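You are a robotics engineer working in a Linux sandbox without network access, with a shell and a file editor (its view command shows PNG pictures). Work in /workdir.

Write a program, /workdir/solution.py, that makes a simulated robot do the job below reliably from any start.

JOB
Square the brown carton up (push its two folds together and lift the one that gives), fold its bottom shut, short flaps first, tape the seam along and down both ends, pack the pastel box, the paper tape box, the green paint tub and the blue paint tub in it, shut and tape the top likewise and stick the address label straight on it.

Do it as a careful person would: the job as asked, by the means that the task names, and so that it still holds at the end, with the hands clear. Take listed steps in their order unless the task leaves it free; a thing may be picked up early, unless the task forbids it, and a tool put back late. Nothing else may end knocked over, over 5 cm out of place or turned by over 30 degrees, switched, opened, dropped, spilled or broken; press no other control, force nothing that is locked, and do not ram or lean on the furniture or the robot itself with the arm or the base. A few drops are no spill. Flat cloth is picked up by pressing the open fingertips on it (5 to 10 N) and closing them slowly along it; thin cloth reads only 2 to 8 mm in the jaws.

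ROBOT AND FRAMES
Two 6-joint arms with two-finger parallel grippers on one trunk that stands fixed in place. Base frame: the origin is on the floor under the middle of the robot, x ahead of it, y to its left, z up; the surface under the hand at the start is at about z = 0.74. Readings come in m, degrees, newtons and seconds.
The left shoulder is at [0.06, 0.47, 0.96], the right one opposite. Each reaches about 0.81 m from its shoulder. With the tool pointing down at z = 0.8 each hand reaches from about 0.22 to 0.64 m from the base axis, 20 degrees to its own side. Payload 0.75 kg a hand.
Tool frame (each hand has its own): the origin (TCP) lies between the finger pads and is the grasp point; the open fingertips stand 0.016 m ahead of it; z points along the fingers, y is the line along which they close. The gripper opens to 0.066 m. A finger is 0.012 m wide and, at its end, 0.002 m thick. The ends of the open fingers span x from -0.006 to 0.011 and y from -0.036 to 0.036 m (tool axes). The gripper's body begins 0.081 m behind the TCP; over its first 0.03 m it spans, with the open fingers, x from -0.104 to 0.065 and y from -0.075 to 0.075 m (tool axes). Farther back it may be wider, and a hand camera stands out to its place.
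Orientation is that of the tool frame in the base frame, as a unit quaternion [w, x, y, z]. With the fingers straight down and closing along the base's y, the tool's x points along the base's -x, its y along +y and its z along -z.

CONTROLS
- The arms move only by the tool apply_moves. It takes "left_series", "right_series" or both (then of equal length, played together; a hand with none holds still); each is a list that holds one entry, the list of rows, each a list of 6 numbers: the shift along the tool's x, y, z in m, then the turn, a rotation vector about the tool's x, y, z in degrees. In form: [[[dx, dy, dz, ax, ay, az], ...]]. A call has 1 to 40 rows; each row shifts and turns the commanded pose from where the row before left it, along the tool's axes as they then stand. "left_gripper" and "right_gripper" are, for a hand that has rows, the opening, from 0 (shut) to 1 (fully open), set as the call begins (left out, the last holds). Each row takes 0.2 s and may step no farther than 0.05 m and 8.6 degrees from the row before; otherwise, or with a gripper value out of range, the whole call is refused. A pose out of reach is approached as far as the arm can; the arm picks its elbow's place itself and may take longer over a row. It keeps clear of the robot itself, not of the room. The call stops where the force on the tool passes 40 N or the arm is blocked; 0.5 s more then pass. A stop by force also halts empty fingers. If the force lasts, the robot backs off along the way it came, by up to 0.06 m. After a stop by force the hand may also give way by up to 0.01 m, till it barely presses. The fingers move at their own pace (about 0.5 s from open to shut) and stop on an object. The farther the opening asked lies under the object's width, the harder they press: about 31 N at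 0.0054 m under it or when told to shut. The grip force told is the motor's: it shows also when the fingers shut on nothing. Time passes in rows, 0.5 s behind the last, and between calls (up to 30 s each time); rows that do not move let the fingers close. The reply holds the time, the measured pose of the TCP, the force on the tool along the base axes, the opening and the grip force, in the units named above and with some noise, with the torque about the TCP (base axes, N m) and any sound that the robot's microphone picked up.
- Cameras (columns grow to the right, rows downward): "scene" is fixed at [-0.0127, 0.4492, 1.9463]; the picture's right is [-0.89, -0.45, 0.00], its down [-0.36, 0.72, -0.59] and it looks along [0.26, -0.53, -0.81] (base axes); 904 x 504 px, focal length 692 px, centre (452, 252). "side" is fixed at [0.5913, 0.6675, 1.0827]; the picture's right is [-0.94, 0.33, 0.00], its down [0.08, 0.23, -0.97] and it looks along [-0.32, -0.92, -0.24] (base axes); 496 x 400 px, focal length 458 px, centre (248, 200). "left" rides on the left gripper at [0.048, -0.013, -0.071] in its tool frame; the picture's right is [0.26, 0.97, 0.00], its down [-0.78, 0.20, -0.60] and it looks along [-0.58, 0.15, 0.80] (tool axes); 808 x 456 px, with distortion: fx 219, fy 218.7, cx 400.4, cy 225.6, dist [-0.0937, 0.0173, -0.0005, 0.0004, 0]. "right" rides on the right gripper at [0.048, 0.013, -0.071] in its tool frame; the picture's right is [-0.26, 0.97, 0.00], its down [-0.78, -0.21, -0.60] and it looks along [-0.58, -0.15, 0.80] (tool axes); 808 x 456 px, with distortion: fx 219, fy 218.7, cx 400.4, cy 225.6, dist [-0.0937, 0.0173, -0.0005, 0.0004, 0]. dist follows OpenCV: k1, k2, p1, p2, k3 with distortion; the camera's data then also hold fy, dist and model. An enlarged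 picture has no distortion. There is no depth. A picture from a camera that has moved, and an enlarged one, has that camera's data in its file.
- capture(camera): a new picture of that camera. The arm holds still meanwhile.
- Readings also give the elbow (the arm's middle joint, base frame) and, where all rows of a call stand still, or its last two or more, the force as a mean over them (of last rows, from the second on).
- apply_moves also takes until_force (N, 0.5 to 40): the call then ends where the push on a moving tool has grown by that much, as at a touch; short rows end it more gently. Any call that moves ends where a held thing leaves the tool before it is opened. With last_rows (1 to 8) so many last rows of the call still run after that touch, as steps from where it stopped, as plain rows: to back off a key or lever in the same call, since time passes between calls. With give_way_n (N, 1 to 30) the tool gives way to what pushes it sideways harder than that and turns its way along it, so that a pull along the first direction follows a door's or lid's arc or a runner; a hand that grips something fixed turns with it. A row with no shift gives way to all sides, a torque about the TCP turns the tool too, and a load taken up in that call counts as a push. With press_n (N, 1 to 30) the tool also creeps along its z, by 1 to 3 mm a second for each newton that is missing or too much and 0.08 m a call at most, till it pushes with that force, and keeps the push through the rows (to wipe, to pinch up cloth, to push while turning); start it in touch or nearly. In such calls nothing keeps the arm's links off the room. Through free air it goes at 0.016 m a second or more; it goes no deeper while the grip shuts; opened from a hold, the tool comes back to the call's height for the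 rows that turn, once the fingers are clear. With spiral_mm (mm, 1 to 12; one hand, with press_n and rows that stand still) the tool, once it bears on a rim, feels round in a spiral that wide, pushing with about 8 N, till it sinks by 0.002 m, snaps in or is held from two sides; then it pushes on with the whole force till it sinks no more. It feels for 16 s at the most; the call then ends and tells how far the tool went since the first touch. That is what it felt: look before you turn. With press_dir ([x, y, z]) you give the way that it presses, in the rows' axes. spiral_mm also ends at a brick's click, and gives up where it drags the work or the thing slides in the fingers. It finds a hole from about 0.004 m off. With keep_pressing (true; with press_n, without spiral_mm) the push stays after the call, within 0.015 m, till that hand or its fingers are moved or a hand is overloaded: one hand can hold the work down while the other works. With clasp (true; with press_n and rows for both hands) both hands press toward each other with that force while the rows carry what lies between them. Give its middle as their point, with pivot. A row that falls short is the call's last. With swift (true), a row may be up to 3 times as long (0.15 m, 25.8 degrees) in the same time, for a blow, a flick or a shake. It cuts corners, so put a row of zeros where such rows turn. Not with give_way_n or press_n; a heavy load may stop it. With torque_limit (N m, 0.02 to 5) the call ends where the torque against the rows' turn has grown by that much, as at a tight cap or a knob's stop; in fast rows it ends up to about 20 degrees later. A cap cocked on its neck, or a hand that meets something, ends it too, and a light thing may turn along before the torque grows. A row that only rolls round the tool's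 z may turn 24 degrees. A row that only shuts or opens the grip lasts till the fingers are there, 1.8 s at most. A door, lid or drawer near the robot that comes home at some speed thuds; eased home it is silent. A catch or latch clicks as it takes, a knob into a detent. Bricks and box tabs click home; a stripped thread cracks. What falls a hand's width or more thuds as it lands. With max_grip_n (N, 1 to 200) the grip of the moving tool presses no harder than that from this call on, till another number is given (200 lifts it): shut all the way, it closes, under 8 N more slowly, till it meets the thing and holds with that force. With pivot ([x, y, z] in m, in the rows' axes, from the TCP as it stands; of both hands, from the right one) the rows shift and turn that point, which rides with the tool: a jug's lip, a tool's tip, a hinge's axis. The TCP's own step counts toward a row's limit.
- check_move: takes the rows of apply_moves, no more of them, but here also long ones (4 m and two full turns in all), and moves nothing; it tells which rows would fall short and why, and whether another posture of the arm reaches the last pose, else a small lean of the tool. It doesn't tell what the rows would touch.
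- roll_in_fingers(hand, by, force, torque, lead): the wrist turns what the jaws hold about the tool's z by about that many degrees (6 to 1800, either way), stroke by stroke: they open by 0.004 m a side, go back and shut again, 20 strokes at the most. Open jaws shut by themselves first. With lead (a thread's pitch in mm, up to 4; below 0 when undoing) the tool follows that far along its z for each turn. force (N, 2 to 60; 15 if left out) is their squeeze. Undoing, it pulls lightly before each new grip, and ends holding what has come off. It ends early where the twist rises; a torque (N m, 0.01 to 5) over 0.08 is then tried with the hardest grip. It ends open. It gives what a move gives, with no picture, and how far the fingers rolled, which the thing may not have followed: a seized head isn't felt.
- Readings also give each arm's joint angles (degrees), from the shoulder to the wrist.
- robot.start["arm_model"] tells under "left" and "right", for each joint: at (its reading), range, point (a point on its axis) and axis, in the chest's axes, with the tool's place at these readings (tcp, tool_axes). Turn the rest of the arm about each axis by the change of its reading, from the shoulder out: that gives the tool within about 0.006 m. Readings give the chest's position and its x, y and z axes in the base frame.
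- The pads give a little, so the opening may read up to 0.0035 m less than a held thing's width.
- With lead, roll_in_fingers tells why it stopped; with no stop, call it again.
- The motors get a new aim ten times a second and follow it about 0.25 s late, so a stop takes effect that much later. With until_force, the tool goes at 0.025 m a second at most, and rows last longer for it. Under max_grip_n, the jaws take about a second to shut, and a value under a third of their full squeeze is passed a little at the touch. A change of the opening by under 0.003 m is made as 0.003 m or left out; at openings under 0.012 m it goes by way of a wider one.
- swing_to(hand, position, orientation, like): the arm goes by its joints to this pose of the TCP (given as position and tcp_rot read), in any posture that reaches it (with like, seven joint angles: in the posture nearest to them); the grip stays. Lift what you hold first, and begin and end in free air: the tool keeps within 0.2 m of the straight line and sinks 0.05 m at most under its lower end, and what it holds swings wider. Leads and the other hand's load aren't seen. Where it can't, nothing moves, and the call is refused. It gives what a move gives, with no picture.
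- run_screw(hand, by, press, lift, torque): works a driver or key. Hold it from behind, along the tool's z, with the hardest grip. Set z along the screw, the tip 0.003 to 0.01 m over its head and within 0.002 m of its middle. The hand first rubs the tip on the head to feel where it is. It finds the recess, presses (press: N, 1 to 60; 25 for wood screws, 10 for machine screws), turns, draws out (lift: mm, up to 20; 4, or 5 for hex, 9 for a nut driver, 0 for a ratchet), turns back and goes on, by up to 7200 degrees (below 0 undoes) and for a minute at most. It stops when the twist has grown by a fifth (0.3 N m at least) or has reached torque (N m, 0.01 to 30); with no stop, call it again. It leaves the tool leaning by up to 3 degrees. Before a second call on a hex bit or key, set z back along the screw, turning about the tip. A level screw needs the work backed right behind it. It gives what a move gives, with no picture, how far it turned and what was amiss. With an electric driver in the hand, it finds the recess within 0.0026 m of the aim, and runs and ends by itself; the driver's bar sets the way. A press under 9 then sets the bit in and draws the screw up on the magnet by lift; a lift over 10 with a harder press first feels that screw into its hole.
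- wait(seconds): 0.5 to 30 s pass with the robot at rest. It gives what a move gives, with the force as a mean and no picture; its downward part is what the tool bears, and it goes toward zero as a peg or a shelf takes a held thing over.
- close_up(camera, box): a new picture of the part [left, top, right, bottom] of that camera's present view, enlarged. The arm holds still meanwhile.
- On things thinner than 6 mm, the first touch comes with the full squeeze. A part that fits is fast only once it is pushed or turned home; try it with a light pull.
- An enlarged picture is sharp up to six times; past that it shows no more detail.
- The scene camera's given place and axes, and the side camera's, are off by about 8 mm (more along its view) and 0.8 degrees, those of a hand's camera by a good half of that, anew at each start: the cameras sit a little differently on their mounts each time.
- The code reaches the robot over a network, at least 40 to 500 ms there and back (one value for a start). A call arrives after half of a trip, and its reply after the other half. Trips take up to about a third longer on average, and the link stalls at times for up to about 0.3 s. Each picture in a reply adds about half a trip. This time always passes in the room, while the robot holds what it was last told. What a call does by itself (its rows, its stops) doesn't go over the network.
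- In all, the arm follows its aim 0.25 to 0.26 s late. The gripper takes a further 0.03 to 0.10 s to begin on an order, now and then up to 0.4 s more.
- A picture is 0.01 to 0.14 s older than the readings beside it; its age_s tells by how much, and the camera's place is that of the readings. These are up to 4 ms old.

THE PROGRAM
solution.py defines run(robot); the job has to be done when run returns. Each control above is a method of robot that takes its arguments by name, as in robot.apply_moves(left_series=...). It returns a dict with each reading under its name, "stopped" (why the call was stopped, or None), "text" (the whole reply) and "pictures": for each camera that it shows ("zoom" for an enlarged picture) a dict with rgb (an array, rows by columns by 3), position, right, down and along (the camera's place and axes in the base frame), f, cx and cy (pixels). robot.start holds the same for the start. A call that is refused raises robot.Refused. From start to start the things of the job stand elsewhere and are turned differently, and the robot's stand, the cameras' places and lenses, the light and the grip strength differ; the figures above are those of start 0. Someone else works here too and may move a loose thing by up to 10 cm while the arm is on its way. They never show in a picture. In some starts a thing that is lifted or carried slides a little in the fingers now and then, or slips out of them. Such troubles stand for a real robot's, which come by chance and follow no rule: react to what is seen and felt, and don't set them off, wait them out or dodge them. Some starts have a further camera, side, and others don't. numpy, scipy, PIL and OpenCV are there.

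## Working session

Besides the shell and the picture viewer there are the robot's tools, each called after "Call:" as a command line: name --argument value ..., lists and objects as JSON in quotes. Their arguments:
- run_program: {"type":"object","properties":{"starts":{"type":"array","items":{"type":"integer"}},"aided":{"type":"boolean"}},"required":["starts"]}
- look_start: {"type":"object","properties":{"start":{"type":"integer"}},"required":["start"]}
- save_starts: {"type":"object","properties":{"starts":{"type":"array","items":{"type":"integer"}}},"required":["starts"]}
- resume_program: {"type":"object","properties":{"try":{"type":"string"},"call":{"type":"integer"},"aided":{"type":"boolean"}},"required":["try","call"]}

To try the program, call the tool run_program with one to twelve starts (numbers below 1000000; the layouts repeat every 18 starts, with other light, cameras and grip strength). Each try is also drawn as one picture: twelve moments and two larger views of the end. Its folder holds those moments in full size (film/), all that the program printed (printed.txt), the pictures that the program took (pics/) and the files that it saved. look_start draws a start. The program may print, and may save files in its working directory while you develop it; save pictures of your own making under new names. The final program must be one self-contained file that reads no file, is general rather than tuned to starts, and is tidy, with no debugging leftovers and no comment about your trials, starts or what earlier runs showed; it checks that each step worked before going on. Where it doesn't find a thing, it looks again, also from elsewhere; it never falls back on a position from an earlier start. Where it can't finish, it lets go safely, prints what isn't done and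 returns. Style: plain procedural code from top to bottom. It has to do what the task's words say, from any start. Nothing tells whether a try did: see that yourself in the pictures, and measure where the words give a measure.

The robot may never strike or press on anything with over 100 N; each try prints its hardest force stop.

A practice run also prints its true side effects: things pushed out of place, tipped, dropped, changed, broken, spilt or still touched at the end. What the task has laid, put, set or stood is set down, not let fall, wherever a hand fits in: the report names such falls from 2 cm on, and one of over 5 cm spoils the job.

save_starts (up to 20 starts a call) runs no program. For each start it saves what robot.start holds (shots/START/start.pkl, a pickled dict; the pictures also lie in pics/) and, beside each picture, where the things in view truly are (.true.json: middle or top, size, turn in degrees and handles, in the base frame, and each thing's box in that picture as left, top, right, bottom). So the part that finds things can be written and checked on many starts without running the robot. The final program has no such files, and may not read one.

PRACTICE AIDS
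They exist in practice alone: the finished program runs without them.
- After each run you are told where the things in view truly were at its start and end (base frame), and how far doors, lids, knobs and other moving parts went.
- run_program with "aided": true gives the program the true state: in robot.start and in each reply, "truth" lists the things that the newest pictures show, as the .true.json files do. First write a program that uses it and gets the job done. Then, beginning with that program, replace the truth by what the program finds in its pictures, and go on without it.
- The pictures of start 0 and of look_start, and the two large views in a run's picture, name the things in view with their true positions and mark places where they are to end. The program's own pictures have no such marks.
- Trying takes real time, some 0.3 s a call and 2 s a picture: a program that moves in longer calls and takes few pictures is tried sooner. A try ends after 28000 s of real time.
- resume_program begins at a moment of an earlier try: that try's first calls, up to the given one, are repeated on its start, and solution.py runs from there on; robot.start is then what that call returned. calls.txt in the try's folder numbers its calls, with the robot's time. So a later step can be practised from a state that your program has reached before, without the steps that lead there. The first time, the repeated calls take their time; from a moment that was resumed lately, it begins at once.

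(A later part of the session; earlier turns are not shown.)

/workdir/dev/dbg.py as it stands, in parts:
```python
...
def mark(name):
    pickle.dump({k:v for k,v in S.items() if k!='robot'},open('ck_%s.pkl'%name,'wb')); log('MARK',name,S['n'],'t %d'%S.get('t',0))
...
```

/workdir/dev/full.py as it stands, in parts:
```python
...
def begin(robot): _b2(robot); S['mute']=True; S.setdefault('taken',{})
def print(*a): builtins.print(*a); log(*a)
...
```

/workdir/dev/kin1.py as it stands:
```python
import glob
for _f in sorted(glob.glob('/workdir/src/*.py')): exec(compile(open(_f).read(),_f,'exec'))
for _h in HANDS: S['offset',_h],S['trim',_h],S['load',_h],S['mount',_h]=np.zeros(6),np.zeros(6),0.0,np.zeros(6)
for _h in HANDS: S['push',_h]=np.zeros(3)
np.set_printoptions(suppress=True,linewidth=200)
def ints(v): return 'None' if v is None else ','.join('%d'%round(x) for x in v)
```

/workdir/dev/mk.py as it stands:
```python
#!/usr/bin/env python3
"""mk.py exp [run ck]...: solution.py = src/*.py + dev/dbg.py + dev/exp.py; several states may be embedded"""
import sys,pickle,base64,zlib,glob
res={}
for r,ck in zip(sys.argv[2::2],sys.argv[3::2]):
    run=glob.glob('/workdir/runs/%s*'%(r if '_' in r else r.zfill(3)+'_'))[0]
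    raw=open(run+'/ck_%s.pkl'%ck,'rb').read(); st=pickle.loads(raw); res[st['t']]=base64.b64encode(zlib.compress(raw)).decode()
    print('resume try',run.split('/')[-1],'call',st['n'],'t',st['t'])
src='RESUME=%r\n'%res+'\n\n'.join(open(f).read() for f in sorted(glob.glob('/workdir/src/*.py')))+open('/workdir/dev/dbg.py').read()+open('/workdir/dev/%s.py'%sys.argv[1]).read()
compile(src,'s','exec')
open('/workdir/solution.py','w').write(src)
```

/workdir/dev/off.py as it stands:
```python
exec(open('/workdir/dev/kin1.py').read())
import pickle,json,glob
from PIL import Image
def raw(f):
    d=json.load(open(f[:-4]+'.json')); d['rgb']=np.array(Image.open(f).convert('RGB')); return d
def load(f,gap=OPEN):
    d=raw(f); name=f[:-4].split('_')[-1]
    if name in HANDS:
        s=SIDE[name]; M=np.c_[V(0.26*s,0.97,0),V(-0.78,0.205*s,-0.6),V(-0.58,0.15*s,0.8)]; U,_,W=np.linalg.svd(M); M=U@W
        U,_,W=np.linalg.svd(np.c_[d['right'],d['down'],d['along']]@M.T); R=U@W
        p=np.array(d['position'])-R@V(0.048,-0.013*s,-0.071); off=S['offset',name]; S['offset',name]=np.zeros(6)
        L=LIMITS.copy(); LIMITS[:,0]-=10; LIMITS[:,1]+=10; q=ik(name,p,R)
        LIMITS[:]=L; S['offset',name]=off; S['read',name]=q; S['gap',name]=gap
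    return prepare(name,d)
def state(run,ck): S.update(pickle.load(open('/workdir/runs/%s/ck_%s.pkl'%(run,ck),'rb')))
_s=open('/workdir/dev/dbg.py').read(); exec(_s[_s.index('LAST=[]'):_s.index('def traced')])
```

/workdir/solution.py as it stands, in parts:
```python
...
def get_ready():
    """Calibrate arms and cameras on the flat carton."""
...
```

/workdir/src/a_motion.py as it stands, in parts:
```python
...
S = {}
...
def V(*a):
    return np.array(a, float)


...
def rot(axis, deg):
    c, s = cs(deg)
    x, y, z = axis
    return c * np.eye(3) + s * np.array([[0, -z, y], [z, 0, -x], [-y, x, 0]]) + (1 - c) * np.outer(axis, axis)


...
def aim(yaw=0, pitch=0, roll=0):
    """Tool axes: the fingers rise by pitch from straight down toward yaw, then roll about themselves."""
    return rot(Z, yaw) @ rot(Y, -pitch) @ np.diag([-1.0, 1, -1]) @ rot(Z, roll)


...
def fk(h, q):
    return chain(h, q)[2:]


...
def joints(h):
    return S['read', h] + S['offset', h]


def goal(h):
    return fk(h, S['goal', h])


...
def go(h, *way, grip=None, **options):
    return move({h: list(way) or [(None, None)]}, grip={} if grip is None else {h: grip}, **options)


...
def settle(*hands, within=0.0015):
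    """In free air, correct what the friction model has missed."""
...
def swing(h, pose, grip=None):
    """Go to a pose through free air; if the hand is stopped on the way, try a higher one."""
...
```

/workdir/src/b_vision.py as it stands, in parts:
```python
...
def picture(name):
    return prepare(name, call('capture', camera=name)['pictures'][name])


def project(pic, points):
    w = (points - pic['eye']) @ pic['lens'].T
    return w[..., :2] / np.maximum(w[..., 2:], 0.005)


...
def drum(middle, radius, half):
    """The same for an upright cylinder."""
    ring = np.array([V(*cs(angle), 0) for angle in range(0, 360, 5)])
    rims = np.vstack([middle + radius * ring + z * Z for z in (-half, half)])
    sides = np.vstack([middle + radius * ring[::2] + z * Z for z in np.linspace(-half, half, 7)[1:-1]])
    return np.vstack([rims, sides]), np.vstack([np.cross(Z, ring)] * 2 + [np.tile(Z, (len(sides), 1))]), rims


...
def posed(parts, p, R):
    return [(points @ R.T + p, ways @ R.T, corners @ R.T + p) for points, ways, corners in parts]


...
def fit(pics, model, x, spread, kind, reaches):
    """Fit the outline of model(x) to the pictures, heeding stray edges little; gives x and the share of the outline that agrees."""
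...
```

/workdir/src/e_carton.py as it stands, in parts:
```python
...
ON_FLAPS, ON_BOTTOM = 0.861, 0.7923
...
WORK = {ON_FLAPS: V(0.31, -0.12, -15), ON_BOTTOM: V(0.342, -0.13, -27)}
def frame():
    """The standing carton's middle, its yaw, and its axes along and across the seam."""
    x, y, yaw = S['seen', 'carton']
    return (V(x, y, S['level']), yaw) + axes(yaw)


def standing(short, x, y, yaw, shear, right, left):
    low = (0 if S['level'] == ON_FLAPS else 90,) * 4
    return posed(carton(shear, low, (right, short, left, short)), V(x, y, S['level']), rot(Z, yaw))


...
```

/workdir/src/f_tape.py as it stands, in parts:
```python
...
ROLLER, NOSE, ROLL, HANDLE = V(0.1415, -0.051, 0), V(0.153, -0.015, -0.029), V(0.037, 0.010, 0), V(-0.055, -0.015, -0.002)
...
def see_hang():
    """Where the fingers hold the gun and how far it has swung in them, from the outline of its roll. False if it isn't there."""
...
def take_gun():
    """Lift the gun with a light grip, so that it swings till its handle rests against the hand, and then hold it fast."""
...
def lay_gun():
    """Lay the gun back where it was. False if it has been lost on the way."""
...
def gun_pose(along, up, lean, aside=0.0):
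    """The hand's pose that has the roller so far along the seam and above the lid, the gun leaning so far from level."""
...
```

```bash
cd /workdir && cat > dev/gunair.py <<'EOF'

REC=[]
def rec(tag,at=None):
    REC.append(dict(tag=tag,at=at,pose=S['at','right'],goal=goal('right'),q=joints('right'),hang=S.get('hang'),gap=S['gap','right'],truth=S['truth'].get('blue tape gun'),frame=frame(),n=S['n']))
    pickle.dump(REC,open('rec.pkl','wb'))
@guarded
def run(robot):
    begin(robot); S['mute']=True; get_ready(); mark('1')
    S['level'],S['seen','carton']=ON_FLAPS,WORK[ON_FLAPS]
    take_gun(); rec('hang'); mark('2')
    for level in (ON_FLAPS,ON_BOTTOM):
        S['level'],S['seen','carton']=level,WORK[level]
        swing('right',gun_pose(0.13,0.06,100,-0.13)); settle('right'); rec('side',(0.13,0.06,100,-0.13))
        picture('right'); picture('scene'); mark('s%d'%(level==ON_BOTTOM))
        for at in ((0.12,-0.025,110),(0.088,0.012,92),(0.04,0.012,82),(-0.05,0.012,66),(-0.108,0.012,48),(-0.12,-0.015,36)):
            go('right',gun_pose(*at),step=0.012); rec('air',at)
        go('right',gun_pose(-0.15,0.05,50),gun_pose(0,0.08,70),gun_pose(0.05,0.08,70,-0.12))
    see_hang(); rec('end'); lay_gun()
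EOF
python3 dev/mk.py gunair
```

```text
(no output)
```

Call:
run_program --starts '[57,36,87,66,65,70]' --aided true

```text
start 57: the program ran to its end; ended at 226 s after 86 calls; force stops 0; side effects: none; picture: runs/093_start57/film.png
truly, at the start (base frame, m): brown carton middle [0.339, -0.139, 0.742], turned -68.0 degrees; pastel box middle [0.381, 0.078, 0.75], turned -14.0 degrees; brown carton inside top [0.298, -0.156, 0.813], turned -68.0 degrees; paper tape box middle [0.41, 0.193, 0.755], turned -52.0 degrees; green paint tub middle [0.268, 0.078, 0.76], turned -71.0 degrees; blue paint tub middle [0.26, 0.147, 0.76], turned 3.0 degrees; address label middle [0.533, 0.21, 0.815], turned -113.0 degrees; brown carton back wall middle [0.392, -0.268, 0.751], turned to 178.0 degrees (shut 90.0, open 0.0); brown carton left wall middle [0.328, -0.111, 0.748], turned to 2.0 degrees (shut 90.0, open 0.0); brown carton back top flap middle [0.472, -0.235, 0.751], turned to 0.0 degrees (shut 90.0, open 0.0); brown carton back bottom flap middle [0.312, -0.301, 0.751], turned to 0.0 degrees (shut 90.0, open 0.0); brown carton front top flap middle [0.419, -0.106, 0.742], turned to 0.0 degrees (shut 90.0, open 0.0); brown carton left top flap middle [0.404, -0.08, 0.748], turned to 0.0 degrees (shut 90.0, open 0.0); brown carton front bottom flap middle [0.259, -0.171, 0.742], turned to 0.0 degrees (shut 90.0, open 0.0); brown carton left bottom flap middle [0.252, -0.142, 0.748], turned to 0.0 degrees (shut 90.0, open 0.0); brown carton right top flap middle [0.48, -0.265, 0.744], turned to -0.0 degrees (shut 90.0, open 0.0)
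truly, at the end (base frame, m): brown carton middle [0.339, -0.139, 0.742], turned -68.0 degrees; pastel box middle [0.381, 0.078, 0.75], turned -14.0 degrees; brown carton inside top [0.298, -0.156, 0.813], turned -68.0 degrees; paper tape box middle [0.41, 0.193, 0.755], turned -52.0 degrees; green paint tub middle [0.268, 0.078, 0.76], turned -71.0 degrees; blue paint tub middle [0.26, 0.147, 0.76], turned 3.0 degrees; address label middle [0.533, 0.21, 0.815], turned -113.0 degrees; blue tape gun middle [0.462, -0.444, 0.769], turned 7.0 degrees; brown carton right bottom flap middle [0.328, -0.327, 0.744], turned to -0.0 degrees (shut 90.0, open 0.0); brown carton right wall middle [0.404, -0.296, 0.744], turned to 2.0 degrees (shut 90.0, open 0.0); brown carton back bottom flap middle [0.312, -0.301, 0.751], turned to 0.0 degrees (shut 90.0, open 0.0); brown carton back wall middle [0.392, -0.268, 0.751], turned to 178.0 degrees (shut 90.0, open 0.0); brown carton right top flap middle [0.48, -0.265, 0.744], turned to -0.0 degrees (shut 90.0, open 0.0); brown carton back top flap middle [0.472, -0.235, 0.751], turned to 0.0 degrees (shut 90.0, open 0.0); orange brush pen cap middle [0.267, 0.38, 0.768], turned -90.0 degrees; green brush pen cap middle [0.267, 0.34, 0.768], turned -90.0 degrees
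truly, parts that move: brown carton back wall turns from 90 (shut) to 0 (open) degrees: 178 at the start, 178 to 178 on the way, 178 at the end; brown carton left wall turns from 90 (shut) to 0 (open) degrees: 2 at the start, 2 to 2 on the way, 2 at the end; brown carton back top flap turns from 90 (shut) to 0 (open) degrees: 0 at the start, 0 to 0 on the way, 0 at the end; brown carton back bottom flap turns from 90 (shut) to 0 (open) degrees: 0 at the start, 0 to 0 on the way, 0 at the end; brown carton front top flap turns from 90 (shut) to 0 (open) degrees: 0 at the start, 0 to 0 on the way, 0 at the end; brown carton left top flap turns from 90 (shut) to 0 (open) degrees: 0 at the start, 0 to 0 on the way, 0 at the end; brown carton front bottom flap turns from 90 (shut) to 0 (open) degrees: 0 at the start, 0 to 0 on the way, 0 at the end; brown carton left bottom flap turns from 90 (shut) to 0 (open) degrees: 0 at the start, 0 to 0 on the way, 0 at the end

start 36: the program ran to its end; ended at 209 s after 78 calls; force stops 0; side effects: none; picture: runs/093_start36/film.png
truly, at the start (base frame, m): brown carton middle [0.368, -0.282, 0.742], turned -90.0 degrees; pastel box middle [0.387, -0.045, 0.75], turned 12.0 degrees; brown carton inside top [0.324, -0.281, 0.813], turned -90.0 degrees; paper tape box middle [0.386, 0.098, 0.755], turned -176.0 degrees; green paint tub middle [0.268, -0.007, 0.76], turned -143.0 degrees; blue paint tub middle [0.279, 0.07, 0.76], turned 83.0 degrees; address label middle [0.504, 0.0, 0.815], turned -91.0 degrees; brown carton back top flap middle [0.454, -0.422, 0.751], turned to 0.0 degrees (shut 90.0, open 0.0); green brush pen cap middle [0.267, 0.19, 0.768], turned -90.0 degrees; brown carton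 back wall middle [0.368, -0.422, 0.751], turned to 178.0 degrees (shut 90.0, open 0.0); label feeder middle [0.542, -0.001, 0.777], turned -91.0 degrees; orange brush pen cap middle [0.267, 0.23, 0.768], turned -90.0 degrees; pillar knob middle [0.472, 0.2, 0.765], turned -90.0 degrees; blue tape gun middle [0.467, -0.6, 0.769], turned 19.0 degrees; brown carton back bottom flap middle [0.282, -0.421, 0.751], turned to 0.0 degrees (shut 90.0, open 0.0); brown carton front top flap middle [0.455, -0.282, 0.742], turned to 0.0 degrees (shut 90.0, open 0.0)
truly, at the end (base frame, m): brown carton middle [0.368, -0.282, 0.742], turned -90.0 degrees; pastel box middle [0.387, -0.045, 0.75], turned 12.0 degrees; brown carton inside top [0.324, -0.281, 0.813], turned -90.0 degrees; paper tape box middle [0.386, 0.098, 0.755], turned -176.0 degrees; green paint tub middle [0.268, -0.007, 0.76], turned -143.0 degrees; blue paint tub middle [0.279, 0.07, 0.76], turned 83.0 degrees; address label middle [0.504, 0.0, 0.815], turned -91.0 degrees; blue tape gun middle [0.45, -0.606, 0.769], turned 19.0 degrees; brown carton right wall middle [0.368, -0.452, 0.744], turned to 2.0 degrees (shut 90.0, open 0.0); brown carton right top flap middle [0.45, -0.452, 0.744], turned to -0.0 degrees (shut 90.0, open 0.0); brown carton right bottom flap middle [0.285, -0.451, 0.744], turned to -0.0 degrees (shut 90.0, open 0.0); brown carton back wall middle [0.368, -0.422, 0.751], turned to 178.0 degrees (shut 90.0, open 0.0); brown carton back top flap middle [0.454, -0.422, 0.751], turned to 0.0 degrees (shut 90.0, open 0.0); brown carton back bottom flap middle [0.282, -0.421, 0.751], turned to 0.0 degrees (shut 90.0, open 0.0); red brush pen cap middle [0.267, 0.35, 0.768], turned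 -90.0 degrees; pink brush pen cap middle [0.267, 0.27, 0.768], turned -90.0 degrees
truly, parts that move: brown carton back top flap turns from 90 (shut) to 0 (open) degrees: 0 at the start, 0 to 0 on the way, 0 at the end; brown carton back wall turns from 90 (shut) to 0 (open) degrees: 178 at the start, 178 to 178 on the way, 178 at the end; brown carton back bottom flap turns from 90 (shut) to 0 (open) degrees: 0 at the start, 0 to 0 on the way, 0 at the end; brown carton front top flap turns from 90 (shut) to 0 (open) degrees: 0 at the start, 0 to 0 on the way, 0 at the end; brown carton left top flap turns from 90 (shut) to 0 (open) degrees: 0 at the start, 0 to 0 on the way, 0 at the end; brown carton left wall turns from 90 (shut) to 0 (open) degrees: 2 at the start, 2 to 2 on the way, 2 at the end; brown carton left bottom flap turns from 90 (shut) to 0 (open) degrees: 0 at the start, 0 to 0 on the way, 0 at the end; brown carton front bottom flap turns from 90 (shut) to 0 (open) degrees: 0 at the start, 0 to 0 on the way, 0 at the end

start 87: the program ran to its end; ended at 209 s after 77 calls; force stops 0; side effects: none; picture: runs/093_start87/film.png
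truly, at the start (base frame, m): brown carton middle [0.3, -0.228, 0.742], turned 25.0 degrees; pastel box middle [0.342, -0.015, 0.75], turned -4.0 degrees; brown carton inside top [0.319, -0.269, 0.813], turned 25.0 degrees; paper tape box middle [0.394, 0.083, 0.755], turned -39.0 degrees; green paint tub middle [0.248, 0.018, 0.76], turned -20.0 degrees; blue paint tub middle [0.279, 0.141, 0.76], turned 94.0 degrees; address label middle [0.536, -0.004, 0.815], turned -87.0 degrees; blue tape gun middle [0.402, -0.521, 0.769], turned 15.0 degrees; brown carton back bottom flap middle [0.463, -0.247, 0.751], turned to 0.0 degrees (shut 90.0, open 0.0); brown carton front bottom flap middle [0.336, -0.306, 0.742], turned to 0.0 degrees (shut 90.0, open 0.0); brown carton back top flap middle [0.39, -0.091, 0.751], turned to 0.0 degrees (shut 90.0, open 0.0); brown carton left bottom flap middle [0.307, -0.316, 0.748], turned to 0.0 degrees (shut 90.0, open 0.0); leaflet middle [0.698, -0.304, 0.873], turned -87.0 degrees; brown carton right top flap middle [0.419, -0.082, 0.744], turned to -0.0 degrees (shut 90.0, open 0.0); brown carton back wall middle [0.426, -0.169, 0.751], turned to 178.0 degrees (shut 90.0, open 0.0); label feeder middle [0.574, -0.003, 0.777], turned -87.0 degrees
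truly, at the end (base frame, m): brown carton middle [0.3, -0.228, 0.742], turned 25.0 degrees; pastel box middle [0.342, -0.015, 0.75], turned -4.0 degrees; brown carton inside top [0.319, -0.269, 0.813], turned 25.0 degrees; paper tape box middle [0.394, 0.083, 0.755], turned -39.0 degrees; green paint tub middle [0.248, 0.018, 0.76], turned -20.0 degrees; blue paint tub middle [0.279, 0.141, 0.76], turned 94.0 degrees; address label middle [0.536, -0.004, 0.815], turned -87.0 degrees; blue tape gun middle [0.396, -0.521, 0.769], turned 15.0 degrees; brown carton left bottom flap middle [0.307, -0.316, 0.748], turned to 0.0 degrees (shut 90.0, open 0.0); brown carton front bottom flap middle [0.336, -0.306, 0.742], turned to 0.0 degrees (shut 90.0, open 0.0); blue brush pen cap middle [0.217, 0.36, 0.768], turned -90.0 degrees; pen deck middle [0.307, 0.36, 0.756], turned -90.0 degrees; pink brush pen cap middle [0.217, 0.32, 0.768], turned -90.0 degrees; orange brush pen cap middle [0.217, 0.28, 0.768], turned -90.0 degrees; deck rest middle [0.307, 0.36, 0.746], turned -90.0 degrees; pillar knob middle [0.422, 0.31, 0.765], turned -90.0 degrees
truly, parts that move: brown carton back bottom flap turns from 90 (shut) to 0 (open) degrees: 0 at the start, 0 to 0 on the way, 0 at the end; brown carton front bottom flap turns from 90 (shut) to 0 (open) degrees: 0 at the start, 0 to 0 on the way, 0 at the end; brown carton back top flap turns from 90 (shut) to 0 (open) degrees: 0 at the start, 0 to 0 on the way, 0 at the end; brown carton left bottom flap turns from 90 (shut) to 0 (open) degrees: 0 at the start, 0 to 0 on the way, 0 at the end; brown carton right top flap turns from 90 (shut) to 0 (open) degrees: -0 at the start, -0 to -0 on the way, -0 at the end; brown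 carton back wall turns from 90 (shut) to 0 (open) degrees: 178 at the start, 178 to 178 on the way, 178 at the end; brown carton left wall turns from 90 (shut) to 0 (open) degrees: 2 at the start, 2 to 2 on the way, 2 at the end; brown carton front top flap turns from 90 (shut) to 0 (open) degrees: 0 at the start, 0 to 0 on the way, 0 at the end

start 66: the program ran to its end; ended at 257 s after 84 calls; force stops 0; side effects: none; picture: runs/093_start66/film.png
truly, at the start (base frame, m): brown carton middle [0.365, -0.162, 0.742], turned -110.0 degrees; pastel box middle [0.366, 0.089, 0.75], turned -71.0 degrees; brown carton inside top [0.323, -0.146, 0.813], turned -110.0 degrees; paper tape box middle [0.226, 0.086, 0.755], turned 70.0 degrees; green paint tub middle [0.321, 0.185, 0.76], turned 151.0 degrees; blue paint tub middle [0.215, -0.038, 0.76], turned 165.0 degrees; address label middle [0.525, 0.083, 0.815], turned -97.0 degrees; brown carton back top flap middle [0.398, -0.323, 0.751], turned to 0.0 degrees (shut 90.0, open 0.0); brown carton back wall middle [0.317, -0.293, 0.751], turned to 178.0 degrees (shut 90.0, open 0.0); brown carton front top flap middle [0.446, -0.192, 0.742], turned to 0.0 degrees (shut 90.0, open 0.0); brown carton left top flap middle [0.453, -0.162, 0.748], turned to 0.0 degrees (shut 90.0, open 0.0); brown carton left wall middle [0.376, -0.134, 0.748], turned to 2.0 degrees (shut 90.0, open 0.0); blue tape gun middle [0.391, -0.483, 0.769], turned -11.0 degrees; leaflet middle [0.682, -0.358, 0.873], turned -92.0 degrees; green brush pen cap middle [0.217, 0.29, 0.768], turned -90.0 degrees; pillar knob middle [0.422, 0.3, 0.765], turned -90.0 degrees
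truly, at the end (base frame, m): brown carton middle [0.365, -0.162, 0.742], turned -110.0 degrees; pastel box middle [0.366, 0.089, 0.75], turned -71.0 degrees; brown carton inside top [0.323, -0.146, 0.813], turned -110.0 degrees; paper tape box middle [0.226, 0.086, 0.755], turned 70.0 degrees; green paint tub middle [0.321, 0.185, 0.76], turned 151.0 degrees; blue paint tub middle [0.215, -0.038, 0.76], turned 165.0 degrees; address label middle [0.525, 0.083, 0.815], turned -97.0 degrees; blue tape gun middle [0.389, -0.501, 0.769], turned 1.0 degrees; brown carton right top flap middle [0.384, -0.35, 0.744], turned to -0.0 degrees (shut 90.0, open 0.0); brown carton right wall middle [0.307, -0.322, 0.744], turned to 2.0 degrees (shut 90.0, open 0.0); brown carton back top flap middle [0.398, -0.323, 0.751], turned to 0.0 degrees (shut 90.0, open 0.0); brown carton back wall middle [0.317, -0.293, 0.751], turned to 178.0 degrees (shut 90.0, open 0.0); brown carton back bottom flap middle [0.236, -0.263, 0.751], turned to 0.0 degrees (shut 90.0, open 0.0); pink brush pen cap middle [0.217, 0.37, 0.768], turned -90.0 degrees; orange brush pen cap middle [0.217, 0.33, 0.768], turned -90.0 degrees; blue brush pen cap middle [0.217, 0.41, 0.768], turned -90.0 degrees
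truly, parts that move: brown carton back top flap turns from 90 (shut) to 0 (open) degrees: 0 at the start, 0 to 0 on the way, 0 at the end; brown carton back wall turns from 90 (shut) to 0 (open) degrees: 178 at the start, 178 to 178 on the way, 178 at the end; brown carton front top flap turns from 90 (shut) to 0 (open) degrees: 0 at the start, 0 to 0 on the way, 0 at the end; brown carton left top flap turns from 90 (shut) to 0 (open) degrees: 0 at the start, 0 to 0 on the way, 0 at the end; brown carton left wall turns from 90 (shut) to 0 (open) degrees: 2 at the start, 2 to 2 on the way, 2 at the end; brown carton back bottom flap turns from 90 (shut) to 0 (open) degrees: 0 at the start, 0 to 0 on the way, 0 at the end; brown carton front bottom flap turns from 90 (shut) to 0 (open) degrees: 0 at the start, 0 to 0 on the way, 0 at the end; brown carton left bottom flap turns from 90 (shut) to 0 (open) degrees: 0 at the start, 0 to 0 on the way, 0 at the end

start 65: the program ran to its end; ended at 227 s after 79 calls; force stops 0; side effects: none; picture: runs/093_start65/film.png
truly, at the start (base frame, m): brown carton middle [0.453, -0.225, 0.742], turned -94.0 degrees; pastel box middle [0.289, -0.065, 0.75], turned 9.0 degrees; brown carton inside top [0.409, -0.222, 0.813], turned -94.0 degrees; paper tape box middle [0.395, 0.02, 0.755], turned 105.0 degrees; green paint tub middle [0.228, -0.177, 0.76], turned 74.0 degrees; blue paint tub middle [0.276, 0.027, 0.76], turned -175.0 degrees; address label middle [0.473, 0.043, 0.815], turned -87.0 degrees; label feeder middle [0.511, 0.045, 0.777], turned -87.0 degrees; brown carton back wall middle [0.443, -0.365, 0.751], turned to 178.0 degrees (shut 90.0, open 0.0); pillar knob middle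 [0.422, 0.2, 0.765], turned -90.0 degrees; brown carton back bottom flap middle [0.357, -0.358, 0.751], turned to 0.0 degrees (shut 90.0, open 0.0); brown carton right bottom flap middle [0.359, -0.389, 0.744], turned to -0.0 degrees (shut 90.0, open 0.0); green brush pen cap middle [0.217, 0.19, 0.768], turned -90.0 degrees; pillar middle [0.482, 0.2, 0.78], turned -90.0 degrees; brown carton back top flap middle [0.529, -0.371, 0.751], turned to 0.0 degrees (shut 90.0, open 0.0); brown carton left bottom flap middle [0.373, -0.189, 0.748], turned to 0.0 degrees (shut 90.0, open 0.0)
truly, at the end (base frame, m): brown carton middle [0.453, -0.225, 0.742], turned -94.0 degrees; pastel box middle [0.289, -0.065, 0.75], turned 9.0 degrees; brown carton inside top [0.409, -0.222, 0.813], turned -94.0 degrees; paper tape box middle [0.395, 0.02, 0.755], turned 105.0 degrees; green paint tub middle [0.228, -0.177, 0.76], turned 74.0 degrees; blue paint tub middle [0.276, 0.027, 0.76], turned -175.0 degrees; address label middle [0.473, 0.043, 0.815], turned -87.0 degrees; blue tape gun middle [0.373, -0.604, 0.769], turned 10.0 degrees; brown carton right bottom flap middle [0.359, -0.389, 0.744], turned to -0.0 degrees (shut 90.0, open 0.0); pen deck middle [0.307, 0.31, 0.756], turned -90.0 degrees; brown carton right wall middle [0.441, -0.395, 0.744], turned to 2.0 degrees (shut 90.0, open 0.0); brown carton back bottom flap middle [0.357, -0.358, 0.751], turned to 0.0 degrees (shut 90.0, open 0.0); deck rest middle [0.307, 0.31, 0.746], turned -90.0 degrees; orange brush pen cap middle [0.217, 0.23, 0.768], turned -90.0 degrees; cap board middle [0.217, 0.31, 0.751], turned -90.0 degrees; brown carton back wall middle [0.443, -0.365, 0.751], turned to 178.0 degrees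 (shut 90.0, open 0.0)
truly, parts that move: brown carton back wall turns from 90 (shut) to 0 (open) degrees: 178 at the start, 178 to 178 on the way, 178 at the end; brown carton back bottom flap turns from 90 (shut) to 0 (open) degrees: 0 at the start, 0 to 0 on the way, 0 at the end; brown carton right bottom flap turns from 90 (shut) to 0 (open) degrees: -0 at the start, -0 to -0 on the way, -0 at the end; brown carton back top flap turns from 90 (shut) to 0 (open) degrees: 0 at the start, 0 to 0 on the way, 0 at the end; brown carton left bottom flap turns from 90 (shut) to 0 (open) degrees: 0 at the start, 0 to 0 on the way, 0 at the end; brown carton left wall turns from 90 (shut) to 0 (open) degrees: 2 at the start, 2 to 2 on the way, 2 at the end; brown carton front bottom flap turns from 90 (shut) to 0 (open) degrees: 0 at the start, 0 to 0 on the way, 0 at the end; brown carton left top flap turns from 90 (shut) to 0 (open) degrees: 0 at the start, 0 to 0 on the way, 0 at the end

start 70: the program ran to its end; ended at 368 s after 146 calls; force stops 0; side effects: none; picture: runs/093_start70/film.png
truly, at the start (base frame, m): brown carton middle [0.381, -0.217, 0.742], turned -75.0 degrees; pastel box middle [0.415, 0.026, 0.75], turned 39.0 degrees; brown carton inside top [0.338, -0.229, 0.813], turned -75.0 degrees; paper tape box middle [0.288, 0.038, 0.755], turned 42.0 degrees; green paint tub middle [0.214, -0.095, 0.76], turned 97.0 degrees; blue paint tub middle [0.41, 0.217, 0.76], turned 170.0 degrees; address label middle [0.515, 0.079, 0.815], turned -84.0 degrees; brown carton left wall middle [0.373, -0.188, 0.748], turned to 2.0 degrees (shut 90.0, open 0.0); brown carton left bottom flap middle [0.293, -0.21, 0.748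], turned to 0.0 degrees (shut 90.0, open 0.0); brown carton front bottom flap middle [0.298, -0.24, 0.742], turned to 0.0 degrees (shut 90.0, open 0.0); brown carton left top flap middle [0.452, -0.167, 0.748], turned to 0.0 degrees (shut 90.0, open 0.0); brown carton front top flap middle [0.464, -0.195, 0.742], turned to 0.0 degrees (shut 90.0, open 0.0); brown carton back wall middle [0.418, -0.352, 0.751], turned to 178.0 degrees (shut 90.0, open 0.0); brown carton back bottom flap middle [0.334, -0.375, 0.751], turned to 0.0 degrees (shut 90.0, open 0.0); brown carton back top flap middle [0.501, -0.33, 0.751], turned to 0.0 degrees (shut 90.0, open 0.0); leaflet middle [0.691, -0.252, 0.873], turned -86.0 degrees
truly, at the end (base frame, m): brown carton middle [0.381, -0.217, 0.742], turned -75.0 degrees; pastel box middle [0.415, 0.026, 0.75], turned 39.0 degrees; brown carton inside top [0.338, -0.229, 0.813], turned -75.0 degrees; paper tape box middle [0.288, 0.038, 0.755], turned 42.0 degrees; green paint tub middle [0.214, -0.095, 0.76], turned 97.0 degrees; blue paint tub middle [0.41, 0.217, 0.76], turned 170.0 degrees; address label middle [0.515, 0.079, 0.815], turned -84.0 degrees; blue tape gun middle [0.353, -0.544, 0.769], turned -1.0 degrees; pink brush pen cap middle [0.217, 0.37, 0.768], turned -90.0 degrees; orange brush pen cap middle [0.217, 0.33, 0.768], turned -90.0 degrees; blue brush pen cap middle [0.217, 0.41, 0.768], turned -90.0 degrees; pen deck middle [0.307, 0.41, 0.756], turned -90.0 degrees; green brush pen cap middle [0.217, 0.29, 0.768], turned -90.0 degrees; brown carton right bottom flap middle [0.346, -0.403, 0.744], turned to -0.0 degrees (shut 90.0, open 0.0); red brush pen cap middle [0.217, 0.45, 0.768], turned -90.0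 degrees; deck rest middle [0.307, 0.41, 0.746], turned -90.0 degrees
truly, parts that move: brown carton left wall turns from 90 (shut) to 0 (open) degrees: 2 at the start, 2 to 2 on the way, 2 at the end; brown carton left bottom flap turns from 90 (shut) to 0 (open) degrees: 0 at the start, 0 to 0 on the way, 0 at the end; brown carton front bottom flap turns from 90 (shut) to 0 (open) degrees: 0 at the start, 0 to 0 on the way, 0 at the end; brown carton left top flap turns from 90 (shut) to 0 (open) degrees: 0 at the start, 0 to 0 on the way, 0 at the end; brown carton front top flap turns from 90 (shut) to 0 (open) degrees: 0 at the start, 0 to 0 on the way, 0 at the end; brown carton back wall turns from 90 (shut) to 0 (open) degrees: 178 at the start, 178 to 178 on the way, 178 at the end; brown carton back bottom flap turns from 90 (shut) to 0 (open) degrees: 0 at the start, 0 to 0 on the way, 0 at the end; brown carton back top flap turns from 90 (shut) to 0 (open) degrees: 0 at the start, 0 to 0 on the way, 0 at the end
```

```bash
cd /workdir; cat > dev/t40.py <<'EOF'
exec(open('/workdir/dev/off.py').read())
for s in (57,36,87,66,65,70):
    run='093_start%d'%s; state(run,'1'); seen=S['seen','flat carton']; tb=S['truth'].get('brown carton')
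    off=V(*(np.array(tb['centre'][:2])-seen[:2]),0) if tb else np.zeros(3)
    print(s,'offset truth-vision',(off*1000).round(), 'yaw',tb and round(tb['yaw']-seen[2],1))
    for r in pickle.load(open('/workdir/runs/%s/rec.pkl'%run,'rb')):
        t=r['truth']
        if not t or r['at'] is None: print('   ',r['tag'],r['hang'],t and t['tilt']); continue
        p,R=r['pose']; held,sw=r['hang']; G=R@aim(0,sw,180).T; c,yaw,u,v=r['frame']; F=np.c_[u,v,Z]
        cm=p-G@held; ct=V(*t['centre'])-off; hm=cm+G@V(-0.0935,-0.016,0); ht=V(*t['handles'][0])-off if 'handles' in t else None
        d=(G.T@(ct-ht)); pry=np.degrees(np.arctan2(d[1],d[0])-np.arctan2(0.016,0.0935)); swing_=np.degrees(np.arctan2(d[2],d[0]))
        Gt=G@rot(Z,pry)@rot(Y,-swing_)
        print('   ',r['tag'],r['at'],'centre err',(F.T@(ct-cm)*1000).round(),'handle err',(F.T@(ht-hm)*1000).round(),'pry %.1f swing %.1f'%(pry,swing_),'tilt',t['tilt'],'roller err',(F.T@(ct+Gt@ROLLER-cm-G@ROLLER)*1000).round(),'lag',(F.T@(p-r['goal'][0])*1000).round()) if r['frame'][0][2]>0.8 or r['tag']=='side' else 0
EOF
python3 dev/t40.py; cat runs/093_start70/log.txt | cut -c1-150 | head -30
```

```text
57 offset truth-vision [4. 0. 0.] yaw -0.1
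    hang (array([-0.06196827, -0.015     , -0.00809621]), np.float64(49.903685528333355)) 41
    side (0.13, 0.06, 100, -0.13) centre err [ 3.  2. -5.] handle err [ 3. -2. -5.] pry -0.1 swing -2.6 tilt 93 roller err [ 2.  8. -5.] lag [ 0. -1.  1.]
    air (0.12, -0.025, 110) centre err [ 1.  2. -4.] handle err [ 2. -3. -5.] pry -0.5 swing -2.8 tilt 93 roller err [ 0.  9. -3.] lag [1. 1. 2.]
    air (0.088, 0.012, 92) centre err [ 3.  2. -4.] handle err [ 3. -3. -4.] pry 0.4 swing -3.2 tilt 93 roller err [ 4. 10. -4.] lag [ 1.  1. -0.]
    air (0.04, 0.012, 82) centre err [ 4.  2. -4.] handle err [ 4. -4. -4.] pry -0.6 swing -3.1 tilt 93 roller err [ 2.  9. -3.] lag [-0. -2. -0.]
    air (-0.05, 0.012, 66) centre err [ 5.  1. -2.] handle err [ 6. -3. -3.] pry 0.1 swing -2.8 tilt 93 roller err [ 6.  8. -2.] lag [-1. -2. -2.]
    air (-0.108, 0.012, 48) centre err [ 6.  1. -2.] handle err [ 7. -4.  0.] pry -1.2 swing -3.2 tilt 93 roller err [ 3.  9. -2.] lag [-0. -2.  1.]
    air (-0.12, -0.015, 36) centre err [ 7.  1. -0.] handle err [ 7. -3.  1.] pry -0.6 swing -2.8 tilt 93 roller err [ 6.  8. -1.] lag [ 1. -1.  0.]
    side (0.13, 0.06, 100, -0.13) centre err [ 2.  3. -9.] handle err [ 2. -3. -8.] pry -0.3 swing -3.7 tilt 94 roller err [ 1. 12. -8.] lag [ 0. -0. -0.]
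    end (array([-0.0499868 , -0.015     , -0.00247435]), np.float64(48.364969867508044)) 94
36 offset truth-vision [6. 3. 0.] yaw 0.9
    hang (array([-0.05621885, -0.015     , -0.008384  ]), np.float64(51.59491422519288)) 42
    side (0.13, 0.06, 100, -0.13) centre err [-0.  6. -5.] handle err [-2.  2. -5.] pry 0.8 swing -3.0 tilt 92 roller err [ 2. 14. -6.] lag [ 0. -1. -0.]
    air (0.12, -0.025, 110) centre err [-3.  7. -4.] handle err [-4.  3. -4.] pry 1.1 swing -2.8 tilt 92 roller err [-0. 14. -6.] lag [ 1.  1. -0.]
    air (0.088, 0.012, 92) centre err [-1.  6. -4.] handle err [-3.  1. -4.] pry 1.1 swing -3.2 tilt 93 roller err [ 2. 14. -5.] lag [ 0.  0. -2.]
    air (0.04, 0.012, 82) centre err [ 1.  5. -4.] handle err [-1.  0. -4.] pry 1.2 swing -3.2 tilt 93 roller err [ 4. 13. -4.] lag [ 0.  0. -2.]
    air (-0.05, 0.012, 66) centre err [ 1.  4. -3.] handle err [ 0. -2. -4.] pry 0.5 swing -3.3 tilt 92 roller err [ 2. 12. -3.] lag [-2.  0. -4.]
    air (-0.108, 0.012, 48) centre err [ 3.  3. -3.] handle err [ 2. -3. -3.] pry 0.4 swing -3.2 tilt 92 roller err [ 4. 10. -2.] lag [-2. -1. -2.]
    air (-0.12, -0.015, 36) centre err [ 3.  2. -1.] handle err [ 4. -3. -2.] pry 0.4 swing -2.8 tilt 92 roller err [ 4.  9. -0.] lag [-1. -1. -2.]
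    side (0.13, 0.06, 100, -0.13) centre err [ -2.   7. -10.] handle err [-1.  2. -9.] pry -0.5 swing -3.2 tilt 93 roller err [-3. 15. -9.] lag [-1.  0. -1.]
    end (array([-0.07995624, -0.015     , -0.00640903]), np.float64(50.44565308359718)) 93
87 offset truth-vision [0. 0. 0.] yaw None
    hang (array([-0.060029  , -0.015     , -0.00823518]), np.float64(51.357607374378986)) 41
    side (0.13, 0.06, 100, -0.13) centre err [-4. -6. -2.] handle err [-5. -5. -2.] pry 0.3 swing 0.5 tilt 89 roller err [-4. -7. -2.] lag [ 1. -1. -1.]
    air (0.12, -0.025, 110) centre err [-3. -7. -3.] handle err [-3. -6. -2.] pry 0.1 swing 0.5 tilt 89 roller err [-3. -8. -3.] lag [-1. -0.  1.]
    air (0.088, 0.012, 92) centre err [-3. -5. -8.] handle err [-3. -5. -7.] pry 0.3 swing -0.5 tilt 90 roller err [-2. -3. -8.] lag [ 1. -0. -2.]
    air (0.04, 0.012, 82) centre err [-1. -3. -8.] handle err [-2. -4. -7.] pry 0.4 swing -0.4 tilt 91 roller err [-0. -2. -8.] lag [-2. -0. -2.]
    air (-0.05, 0.012, 66) centre err [-1. -1. -6.] handle err [-1. -2. -6.] pry -0.1 swing -0.5 tilt 90 roller err [-1.  1. -6.] lag [-2. -1. -4.]
    air (-0.108, 0.012, 48) centre err [ 1.  1. -5.] handle err [ 1.  0. -4.] pry -0.1 swing -0.2 tilt 91 roller err [ 1.  1. -5.] lag [-2. -1. -0.]
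    air (-0.12, -0.015, 36) centre err [ 1.  1. -3.] handle err [ 2.  1. -4.] pry 0.2 swing -0.0 tilt 90 roller err [ 2.  1. -3.] lag [-2. -2. -2.]
    side (0.13, 0.06, 100, -0.13) centre err [ -6.  -5. -11.] handle err [ -6.  -9. -11.] pry -0.2 swing -1.9 tilt 92 roller err [ -7.  -1. -10.] lag [-1.  1.  1.]
    end (array([-0.0704863 , -0.015     , -0.00997438]), np.float64(53.703162635315856)) 92
66 offset truth-vision [-7. -1.  0.] yaw -0.2
    hang (array([-0.0587528 , -0.015     , -0.00914259]), np.float64(50.4684244449609)) 41
    side (0.13, 0.06, 100, -0.13) centre err [ 5.  2. -2.] handle err [ 5.  2. -2.] pry -0.5 swing -0.2 tilt 90 roller err [ 4.  2. -1.] lag [ 0. -0. -1.]
    air (0.12, -0.025, 110) centre err [ 5.  1. -2.] handle err [ 4.  2. -3.] pry 0.1 swing 0.4 tilt 89 roller err [ 5.  0. -2.] lag [-2.  0. -1.]
    air (0.088, 0.012, 92) centre err [ 6.  2. -1.] handle err [ 6.  2. -1.] pry 0.1 swing -0.1 tilt 89 roller err [ 6.  2. -1.] lag [-0. -0. -4.]
    air (0.04, 0.012, 82) centre err [ 5.  2. -1.] handle err [ 6.  2. -0.] pry -0.2 swing 0.3 tilt 90 roller err [ 5.  1. -1.] lag [ 1.  1. -2.]
    air (-0.05, 0.012, 66) centre err [6. 2. 1.] handle err [6. 2. 1.] pry -0.0 swing 0.1 tilt 90 roller err [6. 1. 1.] lag [-2. -1. -3.]
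    air (-0.108, 0.012, 48) centre err [7. 2. 2.] handle err [6. 2. 3.] pry -0.4 swing 0.0 tilt 91 roller err [6. 2. 2.] lag [-5. -0.  0.]
    air (-0.12, -0.015, 36) centre err [5. 1. 4.] handle err [5. 2. 4.] pry -0.0 swing 0.5 tilt 91 roller err [ 5. -0.  4.] lag [-3. -2. -0.]
    side (0.13, 0.06, 100, -0.13) centre err [ 5.  2. -3.] handle err [ 4.  3. -3.] pry 0.6 swing 0.4 tilt 90 roller err [ 6.  1. -3.] lag [ 1. -0. -0.]
    end (array([-0.05634245, -0.015     , -0.00438929]), np.float64(48.160093795516296)) 90
65 offset truth-vision [1. 6. 0.] yaw 1.1
    hang (array([-0.06148431, -0.015     , -0.00688893]), np.float64(51.411688927834206)) 41
    side (0.13, 0.06, 100, -0.13) centre err [ 1.  1. -1.] handle err [ 1.  2. -1.] pry 0.5 swing 0.4 tilt 90 roller err [ 3.  0. -2.] lag [ 1.  1. -1.]
    air (0.12, -0.025, 110) centre err [-0.  1. -1.] handle err [-1.  2. -1.] pry 0.6 swing 0.6 tilt 90 roller err [ 1. -0. -3.] lag [ 1.  2. -1.]
    air (0.088, 0.012, 92) centre err [-0.  0. -1.] handle err [-1.  1. -1.] pry 0.1 swing 0.3 tilt 90 roller err [-0. -0. -2.] lag [ 0.  1. -1.]
    air (0.04, 0.012, 82) centre err [ 0. -1. -1.] handle err [-0. -1. -1.] pry 0.2 swing 0.1 tilt 90 roller err [ 1. -1. -2.] lag [ 1.  0. -2.]
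    air (-0.05, 0.012, 66) centre err [ 1. -3. -1.] handle err [ 0. -3. -0.] pry -0.0 swing 0.2 tilt 90 roller err [ 1. -4. -1.] lag [-2.  1. -2.]
    air (-0.108, 0.012, 48) centre err [ 1. -3.  0.] handle err [ 1. -5. -0.] pry 0.0 swing -0.7 tilt 90 roller err [ 1. -2.  0.] lag [-3.  1. -1.]
    air (-0.12, -0.015, 36) centre err [ 1. -4.  1.] handle err [ 1. -5.  0.] pry 0.4 swing -0.6 tilt 90 roller err [ 2. -3.  1.] lag [-2. -0. -1.]
    side (0.13, 0.06, 100, -0.13) centre err [ 1.  2. -2.] handle err [ 1.  2. -1.] pry 0.4 swing -0.1 tilt 90 roller err [ 2.  2. -2.] lag [ 0.  1. -1.]
    end (array([-0.06231681, -0.015     , -0.00701848]), np.float64(51.13502990465226)) 90
70 offset truth-vision [7. 2. 0.] yaw -0.1
  33   match flat carton 0.59 378,-216,-75 err -3,1,0
MARK 1 36 t 90
  39   match tape gun 0.50 338,-546,-5 err -8,-2,-3
  41   match tape gun 0.63 339,-546,-1 err -7,-2,1
  45 >> apply_moves stopped in row 9 (right hand): the held thing left the tool; the commanded pose is now the measured 
  55   match tape gun 0.62 342,-546,-3 err -7,-2,0
  62   fit 0.21 -52,-17 -0.0 46.5
  72   match tape gun 0.50 342,-542,-5 err -8,2,-4
  74   match tape gun 0.63 343,-546,0 err -7,-2,1
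  80   fit 0.28 -51,-17 -0.0 48.9
  90   match tape gun 0.50 342,-542,-5 err -9,2,-4
  92   match tape gun 0.64 344,-546,0 err -7,-2,1
  99   fit 0.25 -50,-18 -0.0 47.7
 109   match tape gun 0.49 346,-542,-5 err -6,2,-4
 111   match tape gun 0.65 345,-546,0 err -7,-2,1
 120   fit 0.22 -49,-18 -0.0 48.8
 130   match tape gun 0.49 346,-542,-5 err -8,2,-4
 132   match tape gun 0.63 347,-545,0 err -7,-1,1
 139   fit 0.21 -51,-17 -0.0 47.8
Traceback (most recent call last):
  File "solution.py", line 1708, in run
    try: f(robot)
         ~^^^^^^^
  File "solution.py", line 1762, in run
    take_gun(); rec('hang'); mark('2')
    ~~~~~~~~^^
  File "solution.py", line 1331, in take_gun
    raise Failed('the tape gun could not be taken')
<run_path>.Failed: the tape gun could not be taken
Traceback (most recent call last):
  File "/workdir/dev/t40.py", line 6, in <module>
    for r in pickle.load(open('/workdir/runs/%s/rec.pkl'%run,'rb')):
                         ~~~~^^^^^^^^^^^^^^^^^^^^^^^^^^^^^^^^^^^^^
FileNotFoundError: [Errno 2] No such file or directory: '/workdir/runs/093_start70/rec.pkl'
```

```bash
cd /workdir; ls runs/093_start57/pics | grep png | tail -8 | tr '\n' ' '; cat > dev/t41.py <<'EOF'
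exec(open('/workdir/dev/off.py').read())
ims=[]
for s in (57,36):
    run='093_start%d'%s
    fs=sorted(glob.glob('/workdir/runs/%s/pics/*_right.png'%run))[-3:-1]
    for f,ck in zip(fs,('s0','s1')):
        state(run,ck); pic=load(f,0.022); im=np.clip(pic['rgb'],0,255).astype(np.uint8).copy()
        for part in standing(95,*S['seen','carton'],90,90,90):
            for a in project(pic,part[0]): cv2.circle(im,(int(a[0]),int(a[1])),1,(255,0,0),-1)
        ims.append(cv2.resize(im,None,fx=0.7,fy=0.7))
cv2.imwrite('/workdir/pics/a.png',np.vstack([np.hstack(ims[:2]),np.hstack(ims[2:])])[...,::-1])
EOF
rm -f pics/a.png; python3 dev/t41.py
```

```text
055_right.png 066_right.png 074_right.png 079_right.png 080_scene.png 092_right.png 094_scene.png 104_right.png 
```

View /workdir/pics/a.png

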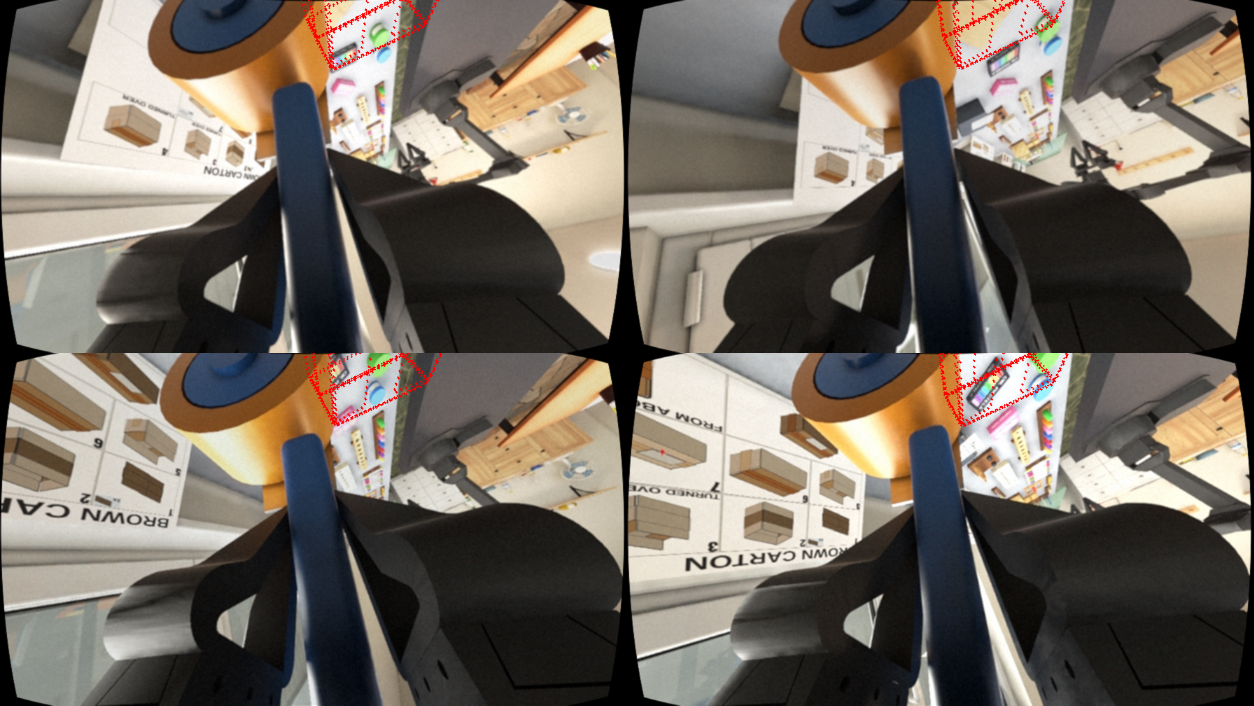

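```bash
cd /workdir && cat > dev/t42.py <<'EOF'
exec(open('/workdir/dev/off.py').read())
ims=[]
for s in (57,36,87,66,65):
    run='093_start%d'%s; state(run,'2'); print(s,S['offset','right'].round(1),S['mount','right'].round(1))
    fs=sorted(glob.glob('/workdir/runs/%s/pics/*_right.png'%run))[-4:]
    R0=pickle.load(open('/workdir/runs/%s/rec.pkl'%run,'rb'))
    print('  q hang',R0[0]['q'].round(),'side',R0[1]['q'].round(),'lid',R0[4]['q'].round(),'near',R0[7]['q'].round())
    row=[]
    for f in fs[:2]:
        pic=load(f,0.022); p,R=fk('right',joints('right'))
        def model(x):
            G = R @ aim(0, x[3], 180).T
            return posed([drum(ROLL, 0.053, 0.024)], p - G @ x[:3], G)
        x, share = fit([pic], model, [-0.06, -0.015, -0.007, 50], [0.008, 0.003, 0.003, 4], 'tan', (40, 30, 18, 10, 5, 3))
        G = R @ aim(0, x[3], 180).T
        print('   ',(x*V(1000,1000,1000,1)).round(1),round(share,2),'roller in tool',(R.T@G@(ROLLER-x[:3])*1000).round())
        row.append(np.clip(pic['rgb'][:300,180:540],0,255).astype(np.uint8))
    ims.append(np.dstack([row[0][...,0],row[1][...,0],row[1][...,0]]))
cv2.imwrite('/workdir/pics/a.png',np.hstack(ims[:4])[...,::-1])
EOF
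rm -f pics/a.png; python3 dev/t42.py
```

```text
57 [-0.6 -0.2  0.1  1.6  1.3  2.9] [0.  0.  0.1 2.7 0.6 6. ]
  q hang [ -0.  -8. 119.   1.  60. 171.] side [  7.  11.  64.  40.  94. -57.] lid [ 43.  -5.  92.  18.  56. -40.] near [115.   6. 106. -66.  75.  44.]
    [-61.9 -15.5  -8.2  50. ] 0.47 roller in tool [137.  36. 151.]
    [-64.7 -15.1  -9.4  52.7] 0.54 roller in tool [132.  36. 158.]
36 [-1.   0.2  0.2  1.3  2.1 -0. ] [-0.2 -0.3  0.  -1.8 -3.7  1.9]
  q hang [-29.   4. 104.   8.  66. 129.] side [  8.  12.  64.  39.  95. -57.] lid [ 43.  -4.  91.  16.  57. -39.] near [114.   6. 106. -65.  75.  43.]
    [-56.  -15.7  -7.9  51.7] 0.42 roller in tool [129.  35. 150.]
    [-59.1 -15.5  -6.3  54.2] 0.66 roller in tool [122.  36. 159.]
87 [ 1.1 -0.2  0.1 -0.9 -3.3 -0.6] [-0.1 -0.1  0.   4.9 -1.7 -0.6]
  q hang [-18. -10. 120.   6.  62. 143.] side [  7.  12.  63.  39.  95. -57.] lid [ 43.  -4.  91.  16.  58. -38.] near [115.   7. 106. -65.  76.  43.]
    [-60.  -16.3  -8.4  51.3] 0.63 roller in tool [133.  35. 152.]
    [-59.3 -16.   -8.6  51.4] 0.63 roller in tool [132.  35. 152.]
66 [-0.2 -0.3  0.1  0.6 -1.3 -1.2] [ 0.   0.3 -0.   2.4  2.6 -1.3]
  q hang [-12. -17. 127.   3.  61. 165.] side [  7.  11.  65.  40.  94. -57.] lid [ 43.  -4.  91.  17.  57. -39.] near [115.   6. 106. -66.  75.  44.]
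    [-58.1 -15.6  -8.7  50.4] 0.5 roller in tool [134.  35. 148.]
    [-57.6 -15.1  -7.9  49.9] 0.6 roller in tool [134.  36. 147.]
65 [-0.3  0.3 -0.3 -1.7  1.7 -1. ] [ 0.2 -0.1  0.  -1.2 -6.   2.1]
  q hang [-37. -11. 121.   8.  63. 130.] side [  7.  12.  62.  39.  96. -57.] lid [ 43.  -4.  90.  16.  58. -38.] near [115.   7. 105. -65.  76.  43.]
    [-61.5 -16.   -7.2  51.5] 0.38 roller in tool [132.  35. 154.]
    [-60.6 -15.4  -6.6  50.7] 0.62 roller in tool [133.  36. 152.]
```

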